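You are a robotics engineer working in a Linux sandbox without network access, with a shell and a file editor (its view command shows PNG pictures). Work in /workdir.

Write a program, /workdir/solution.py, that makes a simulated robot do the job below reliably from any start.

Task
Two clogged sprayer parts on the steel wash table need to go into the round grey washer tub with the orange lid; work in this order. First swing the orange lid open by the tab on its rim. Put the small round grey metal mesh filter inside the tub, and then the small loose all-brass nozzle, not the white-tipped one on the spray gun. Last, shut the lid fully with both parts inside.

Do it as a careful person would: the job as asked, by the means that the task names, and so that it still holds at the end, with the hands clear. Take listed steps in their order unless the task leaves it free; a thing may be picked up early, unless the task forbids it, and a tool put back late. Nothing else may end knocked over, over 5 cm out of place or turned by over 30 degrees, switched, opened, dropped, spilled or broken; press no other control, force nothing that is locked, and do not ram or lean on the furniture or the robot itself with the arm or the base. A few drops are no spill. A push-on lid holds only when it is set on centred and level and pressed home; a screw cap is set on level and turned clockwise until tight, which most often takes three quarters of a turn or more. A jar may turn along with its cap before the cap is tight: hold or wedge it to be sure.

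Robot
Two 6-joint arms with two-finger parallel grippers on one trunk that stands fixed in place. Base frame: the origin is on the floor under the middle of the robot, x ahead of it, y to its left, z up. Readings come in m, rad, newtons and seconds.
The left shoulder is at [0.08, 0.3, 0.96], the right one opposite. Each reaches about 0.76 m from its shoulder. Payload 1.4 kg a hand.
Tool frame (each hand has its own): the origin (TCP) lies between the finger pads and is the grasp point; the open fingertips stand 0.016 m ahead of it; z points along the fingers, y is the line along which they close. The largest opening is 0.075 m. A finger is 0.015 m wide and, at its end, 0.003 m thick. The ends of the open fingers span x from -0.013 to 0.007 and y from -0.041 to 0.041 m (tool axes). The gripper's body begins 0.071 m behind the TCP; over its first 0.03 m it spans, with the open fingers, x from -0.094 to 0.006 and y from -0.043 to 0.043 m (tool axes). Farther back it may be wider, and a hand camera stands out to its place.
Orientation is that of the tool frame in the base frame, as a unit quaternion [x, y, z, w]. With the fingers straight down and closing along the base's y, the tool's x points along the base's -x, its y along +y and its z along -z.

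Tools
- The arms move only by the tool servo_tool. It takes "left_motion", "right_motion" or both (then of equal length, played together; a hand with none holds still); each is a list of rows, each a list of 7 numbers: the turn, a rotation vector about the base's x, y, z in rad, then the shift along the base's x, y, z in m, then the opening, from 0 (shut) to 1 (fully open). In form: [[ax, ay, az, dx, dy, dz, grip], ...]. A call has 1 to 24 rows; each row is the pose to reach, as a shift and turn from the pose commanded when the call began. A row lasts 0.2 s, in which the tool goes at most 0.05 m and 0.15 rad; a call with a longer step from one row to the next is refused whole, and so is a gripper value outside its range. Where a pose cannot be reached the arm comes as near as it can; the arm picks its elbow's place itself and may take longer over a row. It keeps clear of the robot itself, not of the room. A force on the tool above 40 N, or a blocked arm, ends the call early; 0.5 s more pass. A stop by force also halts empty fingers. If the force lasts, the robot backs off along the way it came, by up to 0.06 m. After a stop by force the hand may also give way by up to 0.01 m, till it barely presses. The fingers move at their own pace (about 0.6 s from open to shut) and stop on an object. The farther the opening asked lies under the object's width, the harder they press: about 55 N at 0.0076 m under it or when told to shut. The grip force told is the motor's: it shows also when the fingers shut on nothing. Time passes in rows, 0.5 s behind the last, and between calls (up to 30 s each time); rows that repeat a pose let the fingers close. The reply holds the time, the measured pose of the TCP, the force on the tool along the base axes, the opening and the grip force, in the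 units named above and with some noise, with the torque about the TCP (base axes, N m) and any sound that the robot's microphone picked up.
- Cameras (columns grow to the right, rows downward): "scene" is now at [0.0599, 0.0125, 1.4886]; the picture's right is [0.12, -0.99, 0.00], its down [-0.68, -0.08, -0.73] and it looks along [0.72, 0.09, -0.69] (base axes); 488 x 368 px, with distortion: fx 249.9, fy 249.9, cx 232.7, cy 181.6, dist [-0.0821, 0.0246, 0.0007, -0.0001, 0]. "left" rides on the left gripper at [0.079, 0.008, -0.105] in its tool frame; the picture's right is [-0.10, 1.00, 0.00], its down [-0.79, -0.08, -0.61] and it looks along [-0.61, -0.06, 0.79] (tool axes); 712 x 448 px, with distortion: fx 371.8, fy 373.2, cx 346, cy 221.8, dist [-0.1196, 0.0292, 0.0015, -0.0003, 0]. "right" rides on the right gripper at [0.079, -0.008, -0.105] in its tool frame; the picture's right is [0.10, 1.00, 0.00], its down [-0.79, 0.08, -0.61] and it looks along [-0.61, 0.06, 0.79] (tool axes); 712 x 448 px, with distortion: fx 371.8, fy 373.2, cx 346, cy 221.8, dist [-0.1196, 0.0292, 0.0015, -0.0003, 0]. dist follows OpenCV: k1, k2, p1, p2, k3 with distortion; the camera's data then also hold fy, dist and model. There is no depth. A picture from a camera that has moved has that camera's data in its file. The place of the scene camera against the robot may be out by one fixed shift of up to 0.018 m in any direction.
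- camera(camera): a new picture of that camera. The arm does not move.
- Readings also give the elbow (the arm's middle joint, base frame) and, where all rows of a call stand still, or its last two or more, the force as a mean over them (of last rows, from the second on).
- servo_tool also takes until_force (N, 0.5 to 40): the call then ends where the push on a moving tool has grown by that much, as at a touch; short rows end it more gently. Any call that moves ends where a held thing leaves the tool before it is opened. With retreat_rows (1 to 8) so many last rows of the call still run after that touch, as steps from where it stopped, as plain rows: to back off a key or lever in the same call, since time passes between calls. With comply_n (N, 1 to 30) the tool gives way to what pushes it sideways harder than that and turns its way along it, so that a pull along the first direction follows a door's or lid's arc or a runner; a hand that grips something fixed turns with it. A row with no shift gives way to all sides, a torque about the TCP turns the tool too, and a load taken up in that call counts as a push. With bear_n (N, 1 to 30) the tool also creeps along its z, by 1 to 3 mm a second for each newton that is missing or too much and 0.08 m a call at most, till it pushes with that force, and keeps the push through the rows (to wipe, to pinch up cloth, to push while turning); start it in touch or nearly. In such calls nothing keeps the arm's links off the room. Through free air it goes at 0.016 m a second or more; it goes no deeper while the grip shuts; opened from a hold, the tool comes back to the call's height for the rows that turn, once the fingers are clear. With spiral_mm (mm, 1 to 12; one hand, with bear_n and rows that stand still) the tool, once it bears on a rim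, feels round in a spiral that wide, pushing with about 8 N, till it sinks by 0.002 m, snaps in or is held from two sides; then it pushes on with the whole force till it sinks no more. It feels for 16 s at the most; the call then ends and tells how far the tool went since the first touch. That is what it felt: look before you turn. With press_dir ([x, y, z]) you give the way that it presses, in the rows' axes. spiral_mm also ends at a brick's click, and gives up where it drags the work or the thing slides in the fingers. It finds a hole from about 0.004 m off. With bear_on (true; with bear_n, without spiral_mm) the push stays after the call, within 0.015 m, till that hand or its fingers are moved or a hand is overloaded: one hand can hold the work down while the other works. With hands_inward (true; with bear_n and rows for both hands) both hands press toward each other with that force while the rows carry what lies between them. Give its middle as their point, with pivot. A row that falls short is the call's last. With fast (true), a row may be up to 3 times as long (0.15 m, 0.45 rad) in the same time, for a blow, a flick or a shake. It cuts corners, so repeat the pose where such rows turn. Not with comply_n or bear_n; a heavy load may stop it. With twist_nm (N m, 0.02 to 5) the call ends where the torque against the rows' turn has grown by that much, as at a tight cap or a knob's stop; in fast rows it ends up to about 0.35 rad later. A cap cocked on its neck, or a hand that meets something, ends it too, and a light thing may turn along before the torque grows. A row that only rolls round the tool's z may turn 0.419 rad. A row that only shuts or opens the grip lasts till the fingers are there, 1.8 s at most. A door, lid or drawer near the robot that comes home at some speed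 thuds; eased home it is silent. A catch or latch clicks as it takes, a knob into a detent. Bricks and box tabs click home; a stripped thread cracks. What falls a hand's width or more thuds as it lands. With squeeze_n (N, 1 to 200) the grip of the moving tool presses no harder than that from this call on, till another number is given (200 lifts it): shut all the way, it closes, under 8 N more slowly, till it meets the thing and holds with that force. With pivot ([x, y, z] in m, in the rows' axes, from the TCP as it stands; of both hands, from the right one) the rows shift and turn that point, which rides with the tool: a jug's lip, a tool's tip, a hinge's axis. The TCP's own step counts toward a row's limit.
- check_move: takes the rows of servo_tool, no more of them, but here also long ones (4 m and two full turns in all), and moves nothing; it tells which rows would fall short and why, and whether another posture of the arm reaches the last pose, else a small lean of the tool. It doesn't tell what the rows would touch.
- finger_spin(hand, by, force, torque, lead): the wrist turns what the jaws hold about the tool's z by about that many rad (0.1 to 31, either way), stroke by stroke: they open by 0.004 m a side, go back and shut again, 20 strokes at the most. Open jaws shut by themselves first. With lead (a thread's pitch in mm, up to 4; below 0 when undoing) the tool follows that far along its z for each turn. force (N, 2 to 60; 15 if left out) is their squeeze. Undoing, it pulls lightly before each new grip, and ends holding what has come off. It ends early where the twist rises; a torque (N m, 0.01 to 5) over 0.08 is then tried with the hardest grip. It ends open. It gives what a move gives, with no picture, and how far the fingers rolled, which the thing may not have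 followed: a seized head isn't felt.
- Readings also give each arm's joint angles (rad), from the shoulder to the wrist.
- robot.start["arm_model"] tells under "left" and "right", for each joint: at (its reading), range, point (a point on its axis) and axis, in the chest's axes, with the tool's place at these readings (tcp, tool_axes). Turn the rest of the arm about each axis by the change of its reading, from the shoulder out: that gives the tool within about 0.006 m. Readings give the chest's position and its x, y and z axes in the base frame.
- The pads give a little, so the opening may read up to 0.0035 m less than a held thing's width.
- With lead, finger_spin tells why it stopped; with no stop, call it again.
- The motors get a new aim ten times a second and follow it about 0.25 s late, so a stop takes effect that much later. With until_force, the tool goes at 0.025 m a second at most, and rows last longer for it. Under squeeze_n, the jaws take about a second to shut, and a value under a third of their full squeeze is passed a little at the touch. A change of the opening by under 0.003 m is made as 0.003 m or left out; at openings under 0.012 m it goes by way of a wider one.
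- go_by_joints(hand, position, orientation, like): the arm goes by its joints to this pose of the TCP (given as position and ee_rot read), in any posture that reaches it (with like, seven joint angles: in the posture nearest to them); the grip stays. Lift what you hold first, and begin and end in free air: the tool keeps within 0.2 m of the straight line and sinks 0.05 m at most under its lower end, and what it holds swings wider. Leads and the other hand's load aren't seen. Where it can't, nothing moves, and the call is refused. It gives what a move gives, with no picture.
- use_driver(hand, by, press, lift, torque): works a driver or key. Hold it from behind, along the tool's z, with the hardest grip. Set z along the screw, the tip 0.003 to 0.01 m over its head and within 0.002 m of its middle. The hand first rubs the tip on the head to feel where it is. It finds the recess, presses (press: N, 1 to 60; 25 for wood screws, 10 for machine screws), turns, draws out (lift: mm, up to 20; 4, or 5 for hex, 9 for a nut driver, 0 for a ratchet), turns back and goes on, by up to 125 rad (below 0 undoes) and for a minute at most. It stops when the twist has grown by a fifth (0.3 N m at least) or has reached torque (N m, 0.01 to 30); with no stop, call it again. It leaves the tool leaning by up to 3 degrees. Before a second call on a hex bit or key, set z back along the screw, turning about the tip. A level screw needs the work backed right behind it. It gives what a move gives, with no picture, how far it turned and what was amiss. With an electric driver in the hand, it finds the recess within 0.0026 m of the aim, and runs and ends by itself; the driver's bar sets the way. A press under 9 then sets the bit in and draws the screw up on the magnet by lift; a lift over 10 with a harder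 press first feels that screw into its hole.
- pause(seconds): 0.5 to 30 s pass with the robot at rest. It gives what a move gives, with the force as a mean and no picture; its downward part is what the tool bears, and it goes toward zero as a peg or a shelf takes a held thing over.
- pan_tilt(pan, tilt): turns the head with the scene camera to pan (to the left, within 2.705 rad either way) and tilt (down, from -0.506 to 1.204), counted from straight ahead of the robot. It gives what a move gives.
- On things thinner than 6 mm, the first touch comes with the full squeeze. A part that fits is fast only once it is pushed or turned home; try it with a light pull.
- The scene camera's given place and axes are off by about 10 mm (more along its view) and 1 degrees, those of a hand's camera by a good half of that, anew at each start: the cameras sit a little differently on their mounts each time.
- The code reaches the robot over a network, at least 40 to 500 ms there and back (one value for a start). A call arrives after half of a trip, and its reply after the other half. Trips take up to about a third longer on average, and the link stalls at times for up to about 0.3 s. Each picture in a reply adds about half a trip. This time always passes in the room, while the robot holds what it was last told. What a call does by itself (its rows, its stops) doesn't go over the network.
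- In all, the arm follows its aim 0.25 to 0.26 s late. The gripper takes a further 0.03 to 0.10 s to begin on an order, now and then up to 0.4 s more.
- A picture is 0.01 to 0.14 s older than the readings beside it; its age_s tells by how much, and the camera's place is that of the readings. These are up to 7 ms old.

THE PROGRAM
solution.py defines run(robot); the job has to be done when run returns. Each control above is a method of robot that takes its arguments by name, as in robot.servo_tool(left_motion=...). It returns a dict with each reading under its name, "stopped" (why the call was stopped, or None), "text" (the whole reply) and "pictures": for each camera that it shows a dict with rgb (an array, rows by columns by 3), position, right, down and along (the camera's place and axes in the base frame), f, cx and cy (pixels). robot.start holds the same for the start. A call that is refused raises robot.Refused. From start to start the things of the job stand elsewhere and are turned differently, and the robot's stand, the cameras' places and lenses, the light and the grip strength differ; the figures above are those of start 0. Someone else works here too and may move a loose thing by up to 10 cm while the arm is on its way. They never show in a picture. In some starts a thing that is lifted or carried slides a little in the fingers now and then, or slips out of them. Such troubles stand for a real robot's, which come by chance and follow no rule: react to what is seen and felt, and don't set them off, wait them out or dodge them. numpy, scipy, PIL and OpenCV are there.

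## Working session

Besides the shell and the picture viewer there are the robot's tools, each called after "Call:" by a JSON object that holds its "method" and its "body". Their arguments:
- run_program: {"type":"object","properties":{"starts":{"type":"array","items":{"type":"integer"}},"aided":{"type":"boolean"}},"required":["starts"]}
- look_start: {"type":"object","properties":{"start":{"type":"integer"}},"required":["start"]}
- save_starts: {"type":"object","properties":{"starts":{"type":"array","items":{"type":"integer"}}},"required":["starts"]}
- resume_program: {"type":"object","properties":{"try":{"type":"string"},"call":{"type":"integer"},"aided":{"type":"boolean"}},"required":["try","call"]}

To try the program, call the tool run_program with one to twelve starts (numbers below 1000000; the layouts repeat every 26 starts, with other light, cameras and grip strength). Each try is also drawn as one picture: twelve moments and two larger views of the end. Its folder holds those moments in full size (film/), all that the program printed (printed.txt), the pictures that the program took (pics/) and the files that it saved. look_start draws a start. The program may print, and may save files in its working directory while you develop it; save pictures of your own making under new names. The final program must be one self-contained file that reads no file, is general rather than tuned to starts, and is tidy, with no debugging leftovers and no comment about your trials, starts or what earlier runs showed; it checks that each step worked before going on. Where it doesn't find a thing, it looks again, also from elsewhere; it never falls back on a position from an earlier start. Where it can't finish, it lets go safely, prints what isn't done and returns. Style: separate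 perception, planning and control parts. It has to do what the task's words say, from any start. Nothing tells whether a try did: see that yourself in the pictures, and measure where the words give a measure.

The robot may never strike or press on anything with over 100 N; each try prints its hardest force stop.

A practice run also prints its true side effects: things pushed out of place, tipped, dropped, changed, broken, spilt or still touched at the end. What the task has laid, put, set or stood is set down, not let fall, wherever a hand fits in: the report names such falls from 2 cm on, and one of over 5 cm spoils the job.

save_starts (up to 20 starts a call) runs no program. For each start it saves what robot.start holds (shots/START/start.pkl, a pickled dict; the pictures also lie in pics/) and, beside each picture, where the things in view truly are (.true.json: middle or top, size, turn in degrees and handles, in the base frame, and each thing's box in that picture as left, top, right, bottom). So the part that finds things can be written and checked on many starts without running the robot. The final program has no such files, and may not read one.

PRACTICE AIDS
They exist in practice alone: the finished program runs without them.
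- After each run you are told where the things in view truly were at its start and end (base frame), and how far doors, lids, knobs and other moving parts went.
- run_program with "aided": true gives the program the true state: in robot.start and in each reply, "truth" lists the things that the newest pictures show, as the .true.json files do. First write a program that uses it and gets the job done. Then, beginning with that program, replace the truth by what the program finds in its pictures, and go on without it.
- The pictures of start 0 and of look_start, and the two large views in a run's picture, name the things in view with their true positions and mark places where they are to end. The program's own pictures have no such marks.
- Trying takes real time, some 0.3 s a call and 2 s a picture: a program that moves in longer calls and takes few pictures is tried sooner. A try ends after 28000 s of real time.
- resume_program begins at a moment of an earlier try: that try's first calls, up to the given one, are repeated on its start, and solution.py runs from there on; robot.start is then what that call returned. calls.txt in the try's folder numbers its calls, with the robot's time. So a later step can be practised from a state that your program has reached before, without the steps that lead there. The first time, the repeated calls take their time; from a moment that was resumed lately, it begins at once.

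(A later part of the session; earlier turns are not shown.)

```bash
cd /workdir; cat > summ.py <<'E'
import json,glob,pickle
for s in range(26):
    T={}
    for c in ['scene','left','right']:
        try: 
            for t in json.load(open(f'shots/{s}/pics/000_{c}.true.json'))['things']: T[t['name']]=t
        except Exception as e: print(e)
    d=pickle.load(open(f'shots/{s}/start.pkl','rb'))
    print('==',s,d['head pan, tilt'],d['left_position'],d['right_position'])
    for n in sorted(T):
        t=T[n]
        if n in('pad washer lid','pad washer crank'): print('  ',n,t['centre'],t['handles'],t['axis'],t['pivot'],t['now'])
        elif 'trigger' in n: pass
        else: print('  ',n,t['centre'],t.get('size'),t.get('yaw'),t.get('tilt'),t.get('foot_top_z'))
E
python3 summ.py
```

```text
== 0 [0.117, 0.757] [0.3962, 0.2992, 0.8848] [0.3983, -0.3014, 0.8846]
   air blow gun [0.6, 0.302, 0.812] [0.024, 0.165, 0.22] 61.0 90 [0.8, 0.824]
   foam cannon mesh filter [0.555, -0.209, 0.808] [0.032, 0.031, 0.016] 47.0 0 [0.8, 0.816]
   forty degree nozzle [0.64, -0.285, 0.816] [0.028, 0.027, 0.03] 90.0 90 [0.802, 0.83]
   pad washer [0.577, -0.028, 0.855] [0.234, 0.239, 0.11] -88.0 0 [0.8, 0.91]
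   pad washer crank [0.576, -0.065, 0.945] [[0.577, -0.096, 0.965]] [0.0, 0.0, 1.0] [0.575, -0.028, 0.923] -0.0
   pad washer lid [0.57, -0.028, 0.917] [[0.449, -0.033, 0.917]] [-0.04, 1.0, 0.0] [0.691, -0.024, 0.914] -0.0
   spray gun [0.577, -0.495, 0.816] [0.032, 0.165, 0.39] 86.0 90 [0.8, 0.832]
   wash sponge [0.5, -0.48, 0.817] None None None None
== 1 [-0.202, 1.079] [0.3968, 0.2997, 0.8851] [0.3941, -0.3031, 0.8845]
   air blow gun [0.55, 0.402, 0.812] [0.024, 0.165, 0.22] 61.0 90 [0.8, 0.824]
   clogged brass nozzle [0.469, 0.264, 0.817] [0.026, 0.023, 0.034] 89.0 0 [0.8, 0.834]
   foam cannon mesh filter [0.435, -0.124, 0.808] [0.032, 0.031, 0.016] -81.0 0 [0.8, 0.816]
   forty degree nozzle [0.59, -0.185, 0.816] [0.028, 0.027, 0.03] 90.0 90 [0.802, 0.83]
   microfiber towel [0.825, 0.34, 0.803] None None None None
   pad washer [0.521, 0.066, 0.855] [0.234, 0.239, 0.11] 105.0 0 [0.8, 0.91]
   pad washer crank [0.513, 0.102, 0.945] [[0.505, 0.133, 0.965]] [0.0, 0.0, 1.0] [0.523, 0.067, 0.923] -0.0
   pad washer lid [0.528, 0.068, 0.917] [[0.644, 0.1, 0.917]] [0.27, -0.96, 0.0] [0.411, 0.036, 0.914] -0.0
   spray gun [0.527, -0.395, 0.816] [0.032, 0.165, 0.39] 86.0 90 [0.8, 0.832]
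   wash sponge [0.45, -0.38, 0.817] None None None None
== 2 [-0.113, 0.904] [0.3975, 0.2992, 0.8856] [0.3976, -0.2998, 0.8847]
   air blow gun [0.55, 0.402, 0.812] [0.024, 0.165, 0.22] 61.0 90 [0.8, 0.824]
   clogged brass nozzle [0.448, 0.209, 0.817] [0.026, 0.023, 0.034] 73.0 0 [0.8, 0.834]
   foam cannon mesh filter [0.416, -0.148, 0.808] [0.032, 0.031, 0.016] 48.0 0 [0.8, 0.816]
   forty degree nozzle [0.59, -0.185, 0.816] [0.028, 0.027, 0.03] 90.0 90 [0.802, 0.83]
   microfiber towel [0.825, 0.34, 0.803] None None None None
   pad washer [0.51, 0.054, 0.855] [0.234, 0.239, 0.11] 87.0 0 [0.8, 0.91]
   pad washer crank [0.514, 0.091, 0.945] [[0.516, 0.122, 0.965]] [0.0, 0.0, 1.0] [0.512, 0.054, 0.923] -0.0
   pad washer lid [0.517, 0.054, 0.917] [[0.638, 0.047, 0.917]] [-0.06, -1.0, 0.0] [0.396, 0.06, 0.914] -0.0
   spray gun [0.527, -0.395, 0.816] [0.032, 0.165, 0.39] 86.0 90 [0.8, 0.832]
   wash sponge [0.45, -0.38, 0.817] None None None None
== 3 [-0.22, 0.74] [0.3939, 0.3, 0.888] [0.398, -0.3012, 0.8843]
   air blow gun [0.6, 0.352, 0.812] [0.024, 0.165, 0.22] 61.0 90 [0.8, 0.824]
   clogged brass nozzle [0.463, 0.166, 0.817] [0.026, 0.023, 0.034] -62.0 0 [0.8, 0.834]
   foam cannon mesh filter [0.437, -0.261, 0.808] [0.032, 0.031, 0.016] -35.0 0 [0.8, 0.816]
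   forty degree nozzle [0.64, -0.235, 0.816] [0.028, 0.027, 0.03] 90.0 90 [0.802, 0.83]
   pad washer [0.561, -0.019, 0.855] [0.234, 0.239, 0.11] -170.0 0 [0.8, 0.91]
   pad washer crank [0.525, -0.023, 0.945] [[0.494, -0.028, 0.965]] [0.0, 0.0, 1.0] [0.561, -0.017, 0.923] -0.0
   pad washer lid [0.56, -0.012, 0.917] [[0.54, 0.107, 0.917]] [0.99, 0.17, 0.0] [0.581, -0.131, 0.914] -0.0
   spray gun [0.577, -0.445, 0.816] [0.032, 0.165, 0.39] 86.0 90 [0.8, 0.832]
   wash sponge [0.5, -0.43, 0.817] None None None None
== 4 [-0.408, 0.96] [0.3933, 0.2985, 0.8924] [0.397, -0.3003, 0.8842]
   air blow gun [0.5, 0.302, 0.812] [0.024, 0.165, 0.22] 61.0 90 [0.8, 0.824]
   clogged brass nozzle [0.492, 0.18, 0.817] [0.026, 0.023, 0.034] -81.0 0 [0.8, 0.834]
   foam cannon mesh filter [0.341, -0.372, 0.808] [0.032, 0.031, 0.016] -169.0 0 [0.8, 0.816]
   foamer head [0.77, -0.104, 0.992] [0.229, 0.08, 0.116] -90.0 0 [0.934, 1.049]
   forty degree nozzle [0.54, -0.285, 0.816] [0.028, 0.027, 0.03] 90.0 90 [0.802, 0.83]
   microfiber towel [0.775, 0.24, 0.803] None None None None
   pad washer [0.532, -0.078, 0.855] [0.234, 0.239, 0.11] 91.0 0 [0.8, 0.91]
   pad washer crank [0.533, -0.041, 0.945] [[0.533, -0.01, 0.965]] [0.0, 0.0, 1.0] [0.534, -0.078, 0.923] -0.0
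   pad washer lid [0.539, -0.078, 0.917] [[0.66, -0.076, 0.917]] [0.02, -1.0, 0.0] [0.418, -0.08, 0.914] -0.0
   pump foamer [0.762, -0.1, 0.907] [0.136, 0.148, 0.215] -90.0 0 [0.8, 1.015]
   spray gun [0.477, -0.495, 0.816] [0.032, 0.165, 0.39] 86.0 90 [0.8, 0.832]
   wash sponge [0.4, -0.48, 0.817] None None None None
== 5 [0.127, 0.735] [0.3994, 0.299, 0.8857] [0.3967, -0.2994, 0.8846]
   air blow gun [0.55, 0.402, 0.812] [0.024, 0.165, 0.22] 61.0 90 [0.8, 0.824]
   clogged brass nozzle [0.438, 0.261, 0.817] [0.026, 0.023, 0.034] -57.0 0 [0.8, 0.834]
   foam cannon mesh filter [0.389, -0.271, 0.808] [0.032, 0.031, 0.016] 177.0 0 [0.8, 0.816]
   forty degree nozzle [0.59, -0.185, 0.816] [0.028, 0.027, 0.03] 90.0 90 [0.802, 0.83]
   microfiber towel [0.825, 0.34, 0.803] None None None None
   pad washer [0.484, 0.019, 0.855] [0.234, 0.239, 0.11] -177.0 0 [0.8, 0.91]
   pad washer crank [0.447, 0.019, 0.945] [[0.416, 0.017, 0.965]] [0.0, 0.0, 1.0] [0.484, 0.021, 0.923] -0.0
   pad washer lid [0.484, 0.026, 0.917] [[0.477, 0.147, 0.917]] [1.0, 0.06, 0.0] [0.491, -0.095, 0.914] -0.0
   spray gun [0.527, -0.395, 0.816] [0.032, 0.165, 0.39] 86.0 90 [0.8, 0.832]
   wash sponge [0.45, -0.38, 0.817] None None None None
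== 6 [0.059, 0.806] [0.3972, 0.2999, 0.8851] [0.3963, -0.3, 0.8845]
   air blow gun [0.55, 0.402, 0.812] [0.024, 0.165, 0.22] 61.0 90 [0.8, 0.824]
   clogged brass nozzle [0.429, 0.293, 0.817] [0.026, 0.023, 0.034] -171.0 0 [0.8, 0.834]
   foam cannon mesh filter [0.399, -0.181, 0.808] [0.032, 0.031, 0.016] 76.0 0 [0.8, 0.816]
   forty degree nozzle [0.59, -0.185, 0.816] [0.028, 0.027, 0.03] 90.0 90 [0.802, 0.83]
   microfiber towel [0.825, 0.34, 0.803] None None None None
   pad washer [0.525, 0.022, 0.855] [0.234, 0.239, 0.11] -61.0 0 [0.8, 0.91]
   pad washer crank [0.541, -0.011, 0.945] [[0.556, -0.038, 0.965]] [0.0, 0.0, 1.0] [0.523, 0.021, 0.923] -0.0
   pad washer lid [0.518, 0.018, 0.917] [[0.413, -0.041, 0.917]] [-0.49, 0.87, 0.0] [0.624, 0.078, 0.914] -0.0
   spray gun [0.527, -0.395, 0.816] [0.032, 0.165, 0.39] 86.0 90 [0.8, 0.832]
   wash sponge [0.45, -0.38, 0.817] None None None None
== 7 [-0.169, 0.846] [0.3933, 0.3035, 0.889] [0.3975, -0.3019, 0.8844]
   air blow gun [0.55, 0.352, 0.812] [0.024, 0.165, 0.22] 61.0 90 [0.8, 0.824]
   clogged brass nozzle [0.391, 0.234, 0.817] [0.026, 0.023, 0.034] -168.0 0 [0.8, 0.834]
   foam cannon mesh filter [0.428, -0.214, 0.808] [0.032, 0.031, 0.016] -115.0 0 [0.8, 0.816]
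   forty degree nozzle [0.59, -0.235, 0.816] [0.028, 0.027, 0.03] 90.0 90 [0.802, 0.83]
   microfiber towel [0.825, 0.29, 0.803] None None None None
   pad washer [0.534, 0.032, 0.855] [0.234, 0.239, 0.11] -2.0 0 [0.8, 0.91]
   pad washer crank [0.571, 0.029, 0.945] [[0.602, 0.027, 0.965]] [0.0, 0.0, 1.0] [0.534, 0.03, 0.923] -0.0
   pad washer lid [0.534, 0.025, 0.917] [[0.529, -0.096, 0.917]] [-1.0, 0.04, 0.0] [0.539, 0.146, 0.914] -0.0
   spray gun [0.527, -0.445, 0.816] [0.032, 0.165, 0.39] 86.0 90 [0.8, 0.832]
   wash sponge [0.45, -0.43, 0.817] None None None None
== 8 [0.358, 0.963] [0.3024, 0.3003, 0.8918] [0.3962, -0.3029, 0.8843]
   air blow gun [0.55, 0.452, 0.812] [0.024, 0.165, 0.22] 61.0 90 [0.8, 0.824]
   clogged brass nozzle [0.523, 0.336, 0.817] [0.026, 0.023, 0.034] 96.0 0 [0.8, 0.834]
   foam cannon mesh filter [0.48, -0.088, 0.808] [0.032, 0.031, 0.016] 75.0 0 [0.8, 0.816]
   forty degree nozzle [0.59, -0.135, 0.816] [0.028, 0.027, 0.03] 90.0 90 [0.802, 0.83]
   pad washer [0.491, 0.161, 0.855] [0.234, 0.239, 0.11] 89.0 0 [0.8, 0.91]
   pad washer crank [0.494, 0.198, 0.945] [[0.494, 0.229, 0.965]] [0.0, 0.0, 1.0] [0.493, 0.161, 0.923] -0.0
   pad washer lid [0.498, 0.161, 0.917] [[0.619, 0.159, 0.917]] [-0.02, -1.0, 0.0] [0.377, 0.163, 0.914] -0.0
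   spray gun [0.527, -0.345, 0.816] [0.032, 0.165, 0.39] 86.0 90 [0.8, 0.832]
   wash sponge [0.45, -0.33, 0.817] None None None None
== 9 [-0.175, 0.812] [0.3969, 0.2987, 0.8845] [0.3974, -0.3026, 0.8832]
   air blow gun [0.6, 0.402, 0.812] [0.024, 0.165, 0.22] 61.0 90 [0.8, 0.824]
   clogged brass nozzle [0.597, 0.264, 0.817] [0.026, 0.023, 0.034] -92.0 0 [0.8, 0.834]
   foam cannon mesh filter [0.45, -0.243, 0.808] [0.032, 0.031, 0.016] -71.0 0 [0.8, 0.816]
   forty degree nozzle [0.64, -0.185, 0.816] [0.028, 0.027, 0.03] 90.0 90 [0.802, 0.83]
   pad washer [0.607, -0.001, 0.855] [0.234, 0.239, 0.11] 12.0 0 [0.8, 0.91]
   pad washer crank [0.644, 0.005, 0.945] [[0.674, 0.012, 0.965]] [0.0, 0.0, 1.0] [0.608, -0.003, 0.923] -0.0
   pad washer lid [0.609, -0.008, 0.917] [[0.635, -0.126, 0.917]] [-0.98, -0.22, 0.0] [0.583, 0.11, 0.914] -0.0
   spray gun [0.577, -0.395, 0.816] [0.032, 0.165, 0.39] 86.0 90 [0.8, 0.832]
   wash sponge [0.5, -0.38, 0.817] None None None None
== 10 [0.031, 0.92] [0.399, 0.2996, 0.8855] [0.3978, -0.298, 0.8846]
   air blow gun [0.55, 0.402, 0.812] [0.024, 0.165, 0.22] 61.0 90 [0.8, 0.824]
   clogged brass nozzle [0.491, 0.218, 0.817] [0.026, 0.023, 0.034] 68.0 0 [0.8, 0.834]
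   foam cannon mesh filter [0.4, -0.279, 0.808] [0.032, 0.031, 0.016] 107.0 0 [0.8, 0.816]
   forty degree nozzle [0.59, -0.185, 0.816] [0.028, 0.027, 0.03] 90.0 90 [0.802, 0.83]
   microfiber towel [0.825, 0.34, 0.803] None None None None
   pad washer [0.585, 0.039, 0.855] [0.234, 0.239, 0.11] 170.0 0 [0.8, 0.91]
   pad washer crank [0.549, 0.047, 0.945] [[0.518, 0.053, 0.965]] [0.0, 0.0, 1.0] [0.585, 0.041, 0.923] -0.0
   pad washer lid [0.586, 0.046, 0.917] [[0.607, 0.165, 0.917]] [0.98, -0.18, 0.0] [0.564, -0.073, 0.914] -0.0
   spray gun [0.527, -0.395, 0.816] [0.032, 0.165, 0.39] 86.0 90 [0.8, 0.832]
   wash sponge [0.45, -0.38, 0.817] None None None None
== 11 [0.147, 0.915] [0.3983, 0.2998, 0.8851] [0.3976, -0.3002, 0.8846]
   air blow gun [0.55, 0.352, 0.812] [0.024, 0.165, 0.22] 61.0 90 [0.8, 0.824]
   clogged brass nozzle [0.472, 0.149, 0.817] [0.026, 0.023, 0.034] -131.0 0 [0.8, 0.834]
   foam cannon mesh filter [0.412, -0.171, 0.808] [0.032, 0.031, 0.016] 99.0 0 [0.8, 0.816]
   forty degree nozzle [0.59, -0.235, 0.816] [0.028, 0.027, 0.03] 90.0 90 [0.802, 0.83]
   microfiber towel [0.825, 0.29, 0.803] None None None None
   pad washer [0.579, -0.035, 0.855] [0.234, 0.239, 0.11] 170.0 0 [0.8, 0.91]
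   pad washer crank [0.543, -0.027, 0.945] [[0.512, -0.021, 0.965]] [0.0, 0.0, 1.0] [0.579, -0.033, 0.923] -0.0
   pad washer lid [0.58, -0.028, 0.917] [[0.601, 0.091, 0.917]] [0.98, -0.18, 0.0] [0.558, -0.147, 0.914] -0.0
   spray gun [0.527, -0.445, 0.816] [0.032, 0.165, 0.39] 86.0 90 [0.8, 0.832]
   wash sponge [0.45, -0.43, 0.817] None None None None
== 12 [-0.304, 0.885] [0.3975, 0.3027, 0.885] [0.3968, -0.3, 0.884]
   air blow gun [0.6, 0.402, 0.812] [0.024, 0.165, 0.22] 61.0 90 [0.8, 0.824]
   foam cannon mesh filter [0.446, -0.228, 0.808] [0.032, 0.031, 0.016] 79.0 0 [0.8, 0.816]
   forty degree nozzle [0.64, -0.185, 0.816] [0.028, 0.027, 0.03] 90.0 90 [0.802, 0.83]
   pad washer [0.542, -0.021, 0.855] [0.234, 0.239, 0.11] 90.0 0 [0.8, 0.91]
   pad washer crank [0.544, 0.016, 0.945] [[0.544, 0.047, 0.965]] [0.0, 0.0, 1.0] [0.544, -0.021, 0.923] -0.0
   pad washer lid [0.549, -0.021, 0.917] [[0.67, -0.02, 0.917]] [0.01, -1.0, 0.0] [0.428, -0.022, 0.914] -0.0
   spray gun [0.577, -0.395, 0.816] [0.032, 0.165, 0.39] 86.0 90 [0.8, 0.832]
   wash sponge [0.5, -0.38, 0.817] None None None None
== 13 [0.084, 0.888] [0.3973, 0.3024, 0.8858] [0.3975, -0.2998, 0.8844]
   air blow gun [0.5, 0.352, 0.812] [0.024, 0.165, 0.22] 61.0 90 [0.8, 0.824]
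   clogged brass nozzle [0.342, 0.228, 0.817] [0.026, 0.023, 0.034] 179.0 0 [0.8, 0.834]
   foam cannon mesh filter [0.37, -0.126, 0.808] [0.032, 0.031, 0.016] 42.0 0 [0.8, 0.816]
   forty degree nozzle [0.54, -0.235, 0.816] [0.028, 0.027, 0.03] 90.0 90 [0.802, 0.83]
   microfiber towel [0.775, 0.29, 0.803] None None None None
   pad washer [0.549, -0.005, 0.855] [0.234, 0.239, 0.11] 0.0 0 [0.8, 0.91]
   pad washer crank [0.586, -0.007, 0.945] [[0.617, -0.007, 0.965]] [0.0, 0.0, 1.0] [0.549, -0.007, 0.923] -0.0
   pad washer lid [0.549, -0.012, 0.917] [[0.549, -0.133, 0.917]] [-1.0, 0.0, 0.0] [0.549, 0.109, 0.914] -0.0
   pump foamer [0.762, -0.05, 0.907] [0.136, 0.148, 0.215] -90.0 0 [0.8, 1.015]
   spray gun [0.477, -0.445, 0.816] [0.032, 0.165, 0.39] 86.0 90 [0.8, 0.832]
   wash sponge [0.4, -0.43, 0.817] None None None None
== 14 [-0.087, 0.773] [0.3971, 0.2993, 0.8845] [0.3968, -0.2977, 0.8843]
   air blow gun [0.6, 0.402, 0.812] [0.024, 0.165, 0.22] 61.0 90 [0.8, 0.824]
   clogged brass nozzle [0.469, 0.164, 0.817] [0.026, 0.023, 0.034] 75.0 0 [0.8, 0.834]
   foam cannon mesh filter [0.454, -0.164, 0.808] [0.032, 0.031, 0.016] 86.0 0 [0.8, 0.816]
   forty degree nozzle [0.64, -0.185, 0.816] [0.028, 0.027, 0.03] 90.0 90 [0.802, 0.83]
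   pad washer [0.592, 0.003, 0.855] [0.234, 0.239, 0.11] -176.0 0 [0.8, 0.91]
   pad washer crank [0.555, 0.002, 0.945] [[0.524, 0.0, 0.965]] [0.0, 0.0, 1.0] [0.592, 0.005, 0.923] -0.0
   pad washer lid [0.592, 0.01, 0.917] [[0.583, 0.131, 0.917]] [1.0, 0.07, 0.0] [0.601, -0.111, 0.914] -0.0
   spray gun [0.577, -0.395, 0.816] [0.032, 0.165, 0.39] 86.0 90 [0.8, 0.832]
   wash sponge [0.5, -0.38, 0.817] None None None None
== 15 [-0.311, 0.761] [0.3981, 0.3, 0.8855] [0.3984, -0.3, 0.8846]
   air blow gun [0.55, 0.352, 0.812] [0.024, 0.165, 0.22] 61.0 90 [0.8, 0.824]
   clogged brass nozzle [0.419, 0.171, 0.817] [0.026, 0.023, 0.034] 90.0 0 [0.8, 0.834]
   foam cannon mesh filter [0.411, -0.28, 0.808] [0.032, 0.031, 0.016] 63.0 0 [0.8, 0.816]
   forty degree nozzle [0.59, -0.235, 0.816] [0.028, 0.027, 0.03] 90.0 90 [0.802, 0.83]
   microfiber towel [0.825, 0.29, 0.803] None None None None
   pad washer [0.559, -0.046, 0.855] [0.234, 0.239, 0.11] -82.0 0 [0.8, 0.91]
   pad washer crank [0.562, -0.082, 0.945] [[0.567, -0.113, 0.965]] [0.0, 0.0, 1.0] [0.557, -0.046, 0.923] -0.0
   pad washer lid [0.552, -0.047, 0.917] [[0.432, -0.064, 0.917]] [-0.14, 0.99, 0.0] [0.672, -0.029, 0.914] -0.0
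   spray gun [0.527, -0.445, 0.816] [0.032, 0.165, 0.39] 86.0 90 [0.8, 0.832]
   wash sponge [0.45, -0.43, 0.817] None None None None
== 16 [-0.009, 0.874] [0.3981, 0.3007, 0.8849] [0.3975, -0.3032, 0.8843]
   air blow gun [0.5, 0.352, 0.812] [0.024, 0.165, 0.22] 61.0 90 [0.8, 0.824]
   clogged brass nozzle [0.462, 0.212, 0.817] [0.026, 0.023, 0.034] 40.0 0 [0.8, 0.834]
   foam cannon mesh filter [0.419, -0.173, 0.808] [0.032, 0.031, 0.016] 89.0 0 [0.8, 0.816]
   forty degree nozzle [0.54, -0.235, 0.816] [0.028, 0.027, 0.03] 90.0 90 [0.802, 0.83]
   microfiber towel [0.775, 0.29, 0.803] None None None None
   pad washer [0.482, 0.02, 0.855] [0.234, 0.239, 0.11] -16.0 0 [0.8, 0.91]
   pad washer crank [0.516, 0.008, 0.945] [[0.547, 0.0, 0.965]] [0.0, 0.0, 1.0] [0.481, 0.018, 0.923] -0.0
   pad washer lid [0.48, 0.013, 0.917] [[0.447, -0.103, 0.917]] [-0.96, 0.27, 0.0] [0.512, 0.13, 0.914] -0.0
   pump foamer [0.762, -0.05, 0.907] [0.136, 0.148, 0.215] -90.0 0 [0.8, 1.015]
   spray gun [0.477, -0.445, 0.816] [0.032, 0.165, 0.39] 86.0 90 [0.8, 0.832]
   wash sponge [0.4, -0.43, 0.817] None None None None
== 17 [-0.264, 0.866] [0.3982, 0.3031, 0.8857] [0.3979, -0.3009, 0.8846]
   air blow gun [0.6, 0.352, 0.812] [0.024, 0.165, 0.22] 61.0 90 [0.8, 0.824]
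   foam cannon mesh filter [0.457, -0.309, 0.808] [0.032, 0.031, 0.016] -71.0 0 [0.8, 0.816]
   forty degree nozzle [0.64, -0.235, 0.816] [0.028, 0.027, 0.03] 90.0 90 [0.802, 0.83]
   pad washer [0.603, -0.066, 0.855] [0.234, 0.239, 0.11] -78.0 0 [0.8, 0.91]
   pad washer crank [0.609, -0.103, 0.945] [[0.615, -0.133, 0.965]] [0.0, 0.0, 1.0] [0.601, -0.067, 0.923] -0.0
   pad washer lid [0.596, -0.068, 0.917] [[0.478, -0.093, 0.917]] [-0.21, 0.98, 0.0] [0.714, -0.043, 0.914] -0.0
   spray gun [0.577, -0.445, 0.816] [0.032, 0.165, 0.39] 86.0 90 [0.8, 0.832]
   wash sponge [0.5, -0.43, 0.817] None None None None
== 18 [-0.106, 0.709] [0.3966, 0.3009, 0.8855] [0.3975, -0.2975, 0.8841]
   air blow gun [0.55, 0.302, 0.812] [0.024, 0.165, 0.22] 61.0 90 [0.8, 0.824]
   clogged brass nozzle [0.471, 0.094, 0.817] [0.026, 0.023, 0.034] -68.0 0 [0.8, 0.834]
   foam cannon mesh filter [0.503, -0.266, 0.808] [0.032, 0.031, 0.016] 68.0 0 [0.8, 0.816]
   forty degree nozzle [0.59, -0.285, 0.816] [0.028, 0.027, 0.03] 90.0 90 [0.802, 0.83]
   microfiber towel [0.825, 0.24, 0.803] None None None None
   pad washer [0.52, -0.075, 0.855] [0.234, 0.239, 0.11] -90.0 0 [0.8, 0.91]
   pad washer crank [0.518, -0.112, 0.945] [[0.518, -0.143, 0.965]] [0.0, 0.0, 1.0] [0.518, -0.075, 0.923] -0.0
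   pad washer lid [0.513, -0.075, 0.917] [[0.392, -0.075, 0.917]] [0.0, 1.0, 0.0] [0.634, -0.075, 0.914] -0.0
   spray gun [0.527, -0.495, 0.816] [0.032, 0.165, 0.39] 86.0 90 [0.8, 0.832]
   wash sponge [0.45, -0.48, 0.817] None None None None
== 19 [0.278, 0.922] [0.3984, 0.3033, 0.8858] [0.3943, -0.3031, 0.8845]
   air blow gun [0.6, 0.402, 0.812] [0.024, 0.165, 0.22] 61.0 90 [0.8, 0.824]
   forty degree nozzle [0.64, -0.185, 0.816] [0.028, 0.027, 0.03] 90.0 90 [0.802, 0.83]
   pad washer [0.579, 0.038, 0.855] [0.234, 0.239, 0.11] 89.0 0 [0.8, 0.91]
   pad washer crank [0.582, 0.075, 0.945] [[0.582, 0.106, 0.965]] [0.0, 0.0, 1.0] [0.581, 0.038, 0.923] -0.0
   pad washer lid [0.586, 0.038, 0.917] [[0.707, 0.036, 0.917]] [-0.02, -1.0, 0.0] [0.465, 0.04, 0.914] -0.0
   spray gun [0.577, -0.395, 0.816] [0.032, 0.165, 0.39] 86.0 90 [0.8, 0.832]
   wash sponge [0.5, -0.38, 0.817] None None None None
== 20 [-0.068, 0.754] [0.3961, 0.3028, 0.8877] [0.3941, -0.2977, 0.8842]
   air blow gun [0.55, 0.352, 0.812] [0.024, 0.165, 0.22] 61.0 90 [0.8, 0.824]
   clogged brass nozzle [0.408, 0.207, 0.817] [0.026, 0.023, 0.034] 99.0 0 [0.8, 0.834]
   foam cannon mesh filter [0.461, -0.192, 0.808] [0.032, 0.031, 0.016] -21.0 0 [0.8, 0.816]
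   forty degree nozzle [0.59, -0.235, 0.816] [0.028, 0.027, 0.03] 90.0 90 [0.802, 0.83]
   microfiber towel [0.825, 0.29, 0.803] None None None None
   pad washer [0.541, 0.011, 0.855] [0.234, 0.239, 0.11] -94.0 0 [0.8, 0.91]
   pad washer crank [0.536, -0.026, 0.945] [[0.534, -0.057, 0.965]] [0.0, 0.0, 1.0] [0.539, 0.011, 0.923] -0.0
   pad washer lid [0.534, 0.011, 0.917] [[0.413, 0.02, 0.917]] [0.07, 1.0, 0.0] [0.655, 0.003, 0.914] -0.0
   spray gun [0.527, -0.445, 0.816] [0.032, 0.165, 0.39] 86.0 90 [0.8, 0.832]
   wash sponge [0.45, -0.43, 0.817] None None None None
== 21 [-0.037, 0.963] [0.3982, 0.299, 0.8857] [0.3976, -0.303, 0.8843]
   air blow gun [0.55, 0.352, 0.812] [0.024, 0.165, 0.22] 61.0 90 [0.8, 0.824]
   foam cannon mesh filter [0.386, -0.236, 0.808] [0.032, 0.031, 0.016] 159.0 0 [0.8, 0.816]
   forty degree nozzle [0.59, -0.235, 0.816] [0.028, 0.027, 0.03] 90.0 90 [0.802, 0.83]
   microfiber towel [0.825, 0.29, 0.803] None None None None
   pad washer [0.536, -0.006, 0.855] [0.234, 0.239, 0.11] -174.0 0 [0.8, 0.91]
   pad washer crank [0.5, -0.008, 0.945] [[0.468, -0.011, 0.965]] [0.0, 0.0, 1.0] [0.536, -0.004, 0.923] -0.0
   pad washer lid [0.535, 0.001, 0.917] [[0.522, 0.121, 0.917]] [0.99, 0.11, 0.0] [0.549, -0.119, 0.914] -0.0
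   spray gun [0.527, -0.445, 0.816] [0.032, 0.165, 0.39] 86.0 90 [0.8, 0.832]
   wash sponge [0.45, -0.43, 0.817] None None None None
== 22 [0.058, 0.925] [0.3967, 0.2998, 0.8852] [0.3938, -0.2996, 0.8844]
   air blow gun [0.5, 0.402, 0.812] [0.024, 0.165, 0.22] 61.0 90 [0.8, 0.824]
   clogged brass nozzle [0.496, 0.219, 0.817] [0.026, 0.023, 0.034] -48.0 0 [0.8, 0.834]
   cordless blower [0.8, -0.445, 0.886] [0.41, 0.1, 0.172] 90.0 0 [0.8, 0.972]
   foam cannon mesh filter [0.335, -0.158, 0.808] [0.032, 0.031, 0.016] -20.0 0 [0.8, 0.816]
   forty degree nozzle [0.54, -0.185, 0.816] [0.028, 0.027, 0.03] 90.0 90 [0.802, 0.83]
   microfiber towel [0.775, 0.34, 0.803] None None None None
   pad washer [0.53, 0.034, 0.855] [0.234, 0.239, 0.11] -172.0 0 [0.8, 0.91]
   pad washer crank [0.494, 0.031, 0.945] [[0.463, 0.026, 0.965]] [0.0, 0.0, 1.0] [0.53, 0.036, 0.923] -0.0
   pad washer lid [0.529, 0.041, 0.917] [[0.511, 0.161, 0.917]] [0.99, 0.15, 0.0] [0.547, -0.079, 0.914] -0.0
   spray gun [0.477, -0.395, 0.816] [0.032, 0.165, 0.39] 86.0 90 [0.8, 0.832]
   wash sponge [0.4, -0.38, 0.817] None None None None
== 23 [-0.051, 0.684] [0.3968, 0.3003, 0.8853] [0.3979, -0.3007, 0.8844]
   air blow gun [0.6, 0.352, 0.812] [0.024, 0.165, 0.22] 61.0 90 [0.8, 0.824]
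   clogged brass nozzle [0.552, 0.224, 0.817] [0.026, 0.023, 0.034] -174.0 0 [0.8, 0.834]
   foam cannon mesh filter [0.435, -0.324, 0.808] [0.032, 0.031, 0.016] -3.0 0 [0.8, 0.816]
   forty degree nozzle [0.64, -0.235, 0.816] [0.028, 0.027, 0.03] 90.0 90 [0.802, 0.83]
   pad washer [0.572, -0.047, 0.855] [0.234, 0.239, 0.11] -7.0 0 [0.8, 0.91]
   pad washer crank [0.608, -0.054, 0.945] [[0.639, -0.058, 0.965]] [0.0, 0.0, 1.0] [0.572, -0.049, 0.923] -0.0
   pad washer lid [0.571, -0.054, 0.917] [[0.556, -0.174, 0.917]] [-0.99, 0.13, 0.0] [0.587, 0.066, 0.914] -0.0
   spray gun [0.577, -0.445, 0.816] [0.032, 0.165, 0.39] 86.0 90 [0.8, 0.832]
   wash sponge [0.5, -0.43, 0.817] None None None None
== 24 [-0.066, 0.826] [0.3947, 0.3025, 0.8872] [0.3983, -0.2993, 0.8847]
   air blow gun [0.55, 0.452, 0.812] [0.024, 0.165, 0.22] 61.0 90 [0.8, 0.824]
   clogged brass nozzle [0.56, 0.305, 0.817] [0.026, 0.023, 0.034] -177.0 0 [0.8, 0.834]
   foam cannon mesh filter [0.389, -0.177, 0.808] [0.032, 0.031, 0.016] 32.0 0 [0.8, 0.816]
   forty degree nozzle [0.59, -0.135, 0.816] [0.028, 0.027, 0.03] 90.0 90 [0.802, 0.83]
   microfiber towel [0.825, 0.39, 0.803] None None None None
   pad washer [0.549, 0.092, 0.855] [0.234, 0.239, 0.11] 169.0 0 [0.8, 0.91]
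   pad washer crank [0.513, 0.101, 0.945] [[0.482, 0.107, 0.965]] [0.0, 0.0, 1.0] [0.549, 0.094, 0.923] -0.0
   pad washer lid [0.55, 0.099, 0.917] [[0.574, 0.218, 0.917]] [0.98, -0.2, 0.0] [0.526, -0.02, 0.914] -0.0
   spray gun [0.527, -0.345, 0.816] [0.032, 0.165, 0.39] 86.0 90 [0.8, 0.832]
   wash sponge [0.45, -0.33, 0.817] None None None None
== 25 [-0.105, 0.904] [0.3969, 0.3021, 0.8849] [0.3977, -0.2975, 0.8842]
   air blow gun [0.5, 0.302, 0.812] [0.024, 0.165, 0.22] 61.0 90 [0.8, 0.824]
   clogged brass nozzle [0.367, 0.152, 0.817] [0.026, 0.023, 0.034] 139.0 0 [0.8, 0.834]
   foamer head [0.77, -0.104, 0.992] [0.229, 0.08, 0.116] -90.0 0 [0.934, 1.049]
   forty degree nozzle [0.54, -0.285, 0.816] [0.028, 0.027, 0.03] 90.0 90 [0.802, 0.83]
   microfiber towel [0.775, 0.24, 0.803] None None None None
   pad washer [0.542, -0.026, 0.855] [0.234, 0.239, 0.11] -94.0 0 [0.8, 0.91]
   pad washer crank [0.537, -0.063, 0.945] [[0.535, -0.094, 0.965]] [0.0, 0.0, 1.0] [0.54, -0.026, 0.923] -0.0
   pad washer lid [0.535, -0.026, 0.917] [[0.414, -0.017, 0.917]] [0.07, 1.0, 0.0] [0.656, -0.034, 0.914] -0.0
   pump foamer [0.762, -0.1, 0.907] [0.136, 0.148, 0.215] -90.0 0 [0.8, 1.015]
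   spray gun [0.477, -0.495, 0.816] [0.032, 0.165, 0.39] 86.0 90 [0.8, 0.832]
   wash sponge [0.4, -0.48, 0.817] None None None None
```

```bash
cd /workdir; cat > sheet.py <<'E'
import pickle,cv2,numpy as np
def L(s): return pickle.load(open(f'shots/{s}/start.pkl','rb'))
for k,rng in enumerate([range(0,9),range(9,18),range(18,26)]):
    ims=[]
    for s in rng:
        im=L(s)['pictures']['scene']['rgb'][:,:,::-1].copy()
        cv2.putText(im,str(s),(5,25),0,0.9,(0,0,255),2); ims.append(im)
    while len(ims)<9: ims.append(ims[0]*0)
    cv2.imwrite(f'pics/sheet{k}.png',np.vstack([np.hstack(ims[i*3:i*3+3]) for i in range(3)]))
E
python3 sheet.py
```

```text
(no output)
```

View /workdir/pics/sheet0.png

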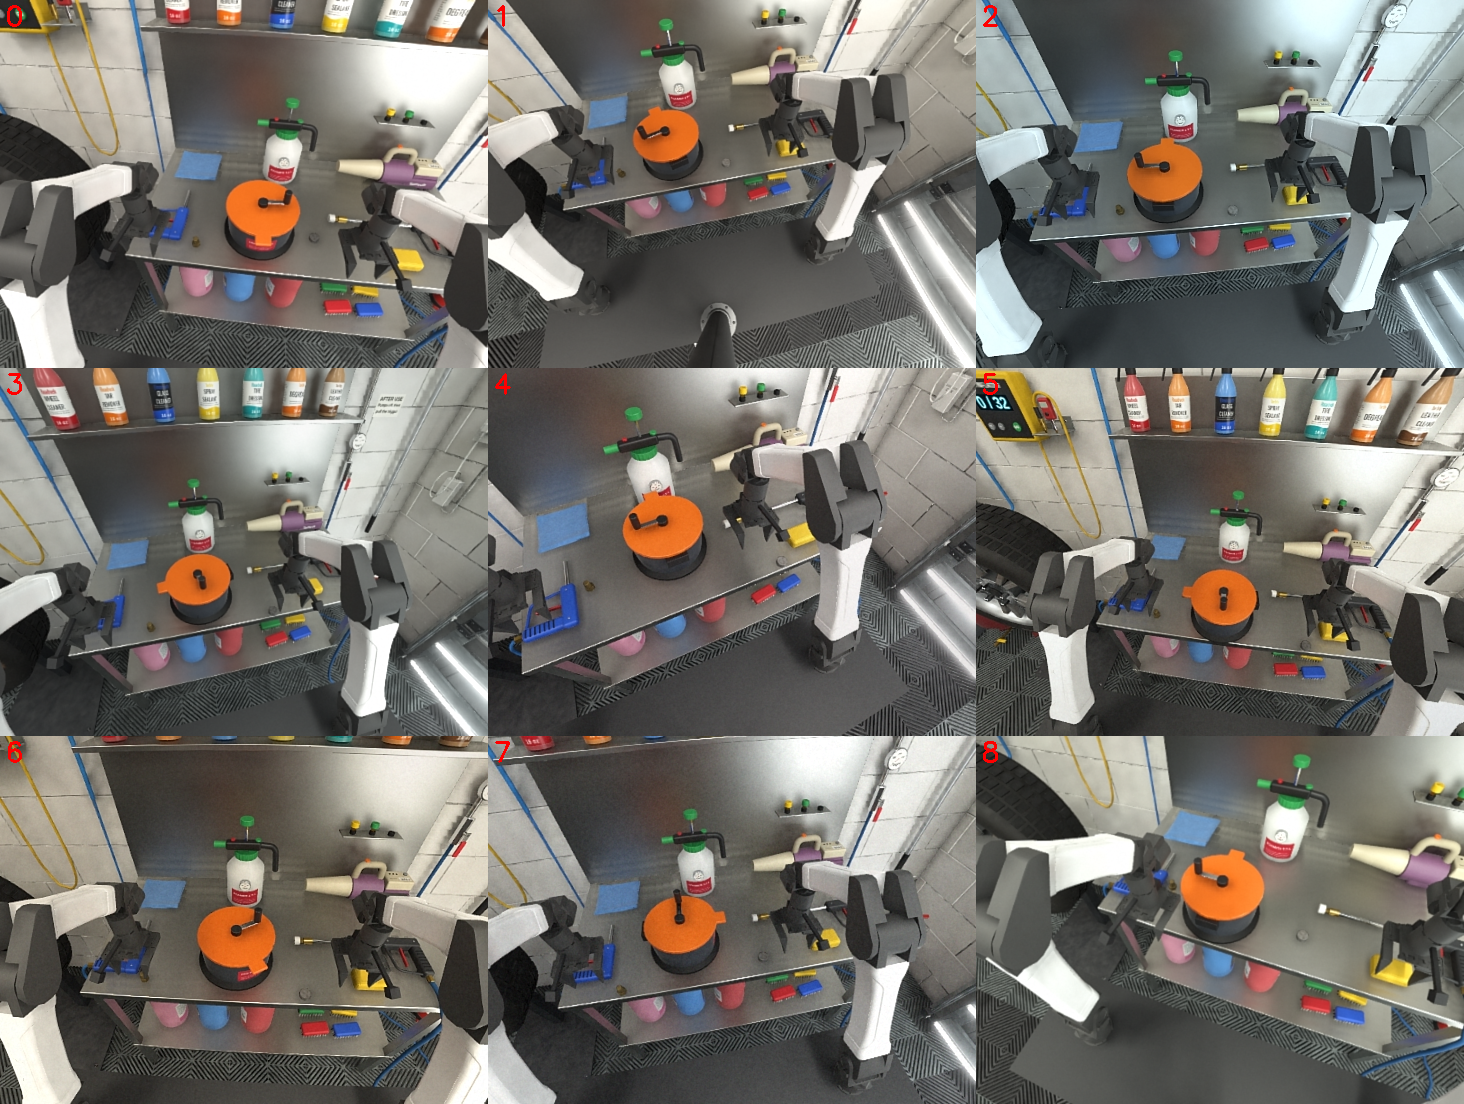

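View /workdir/pics/sheet1.png

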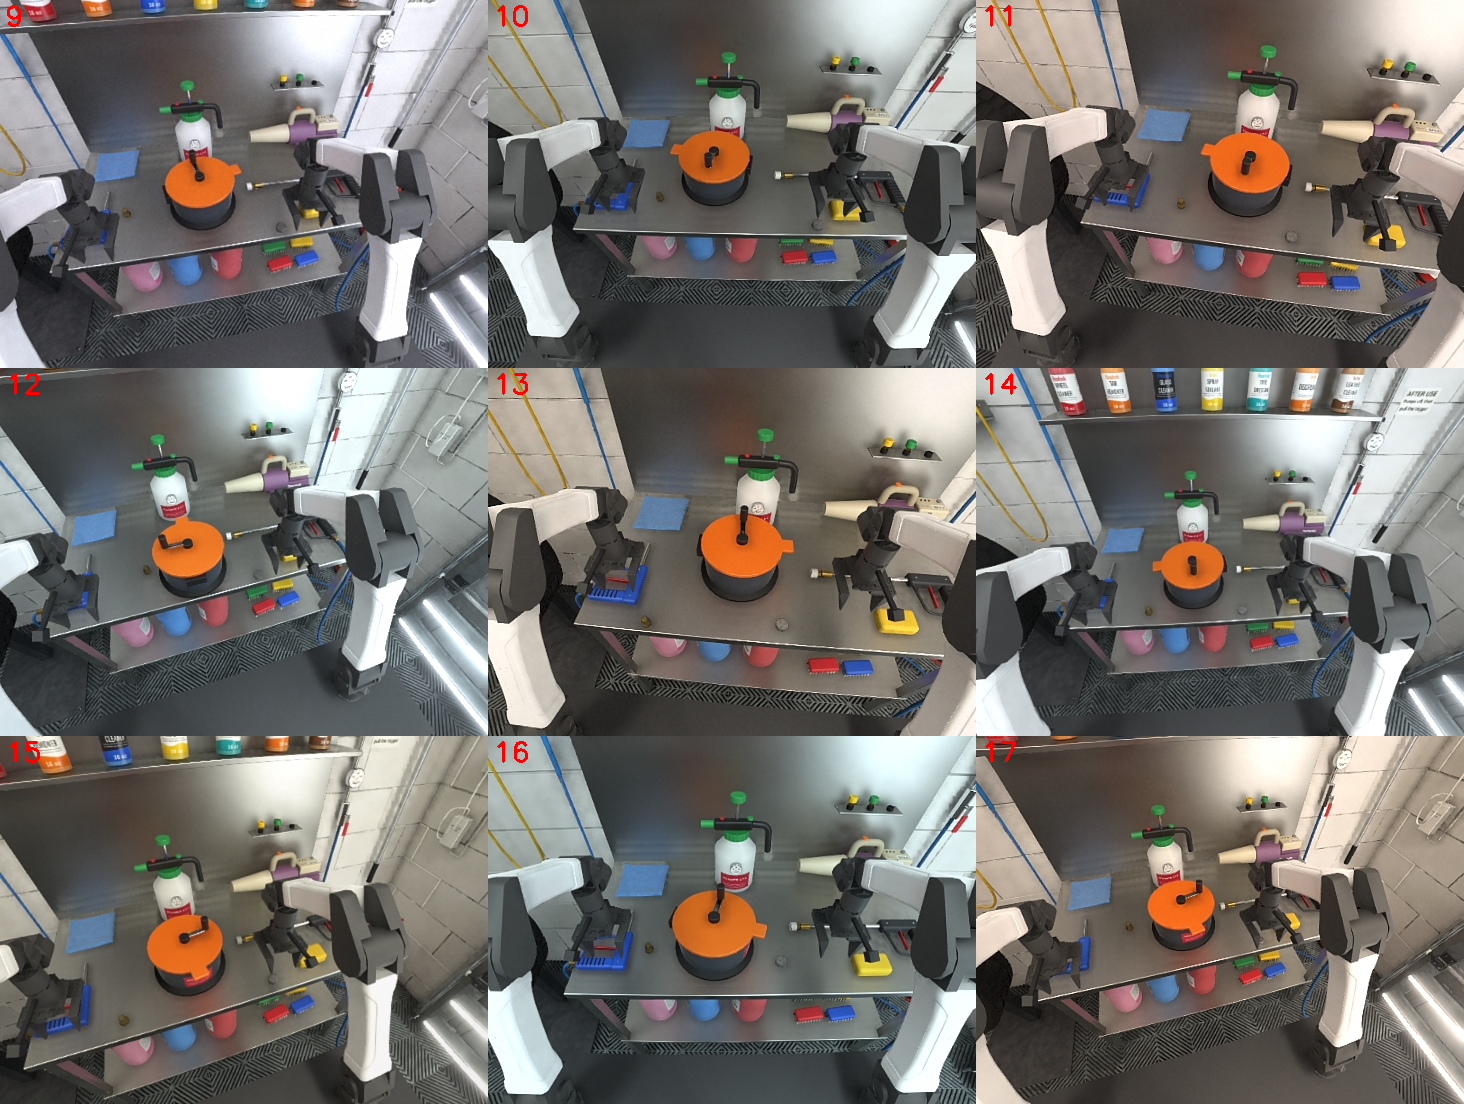

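```bash
cd /workdir; cat > zoom.py <<'E'
import pickle,cv2,numpy as np,json
def L(s): return pickle.load(open(f'shots/{s}/start.pkl','rb'))
ims=[]
for s in [0,2,13,11,8,16]:
    im=L(s)['pictures']['scene']['rgb'][:,:,::-1].copy()
    T={t['name']:t for t in json.load(open(f'shots/{s}/pics/000_scene.true.json'))['things']}
    b=T['pad washer lid']['box']; cx=(b[0]+b[2])//2; cy=(b[1]+b[3])//2+10
    ims.append(cv2.resize(im[cy-60:cy+60,cx-60:cx+60],None,fx=4,fy=4,interpolation=cv2.INTER_CUBIC))
cv2.imwrite('pics/z.png',np.vstack([np.hstack(ims[:3]),np.hstack(ims[3:])]))
E
python3 zoom.py
```

```text
(no output)
```

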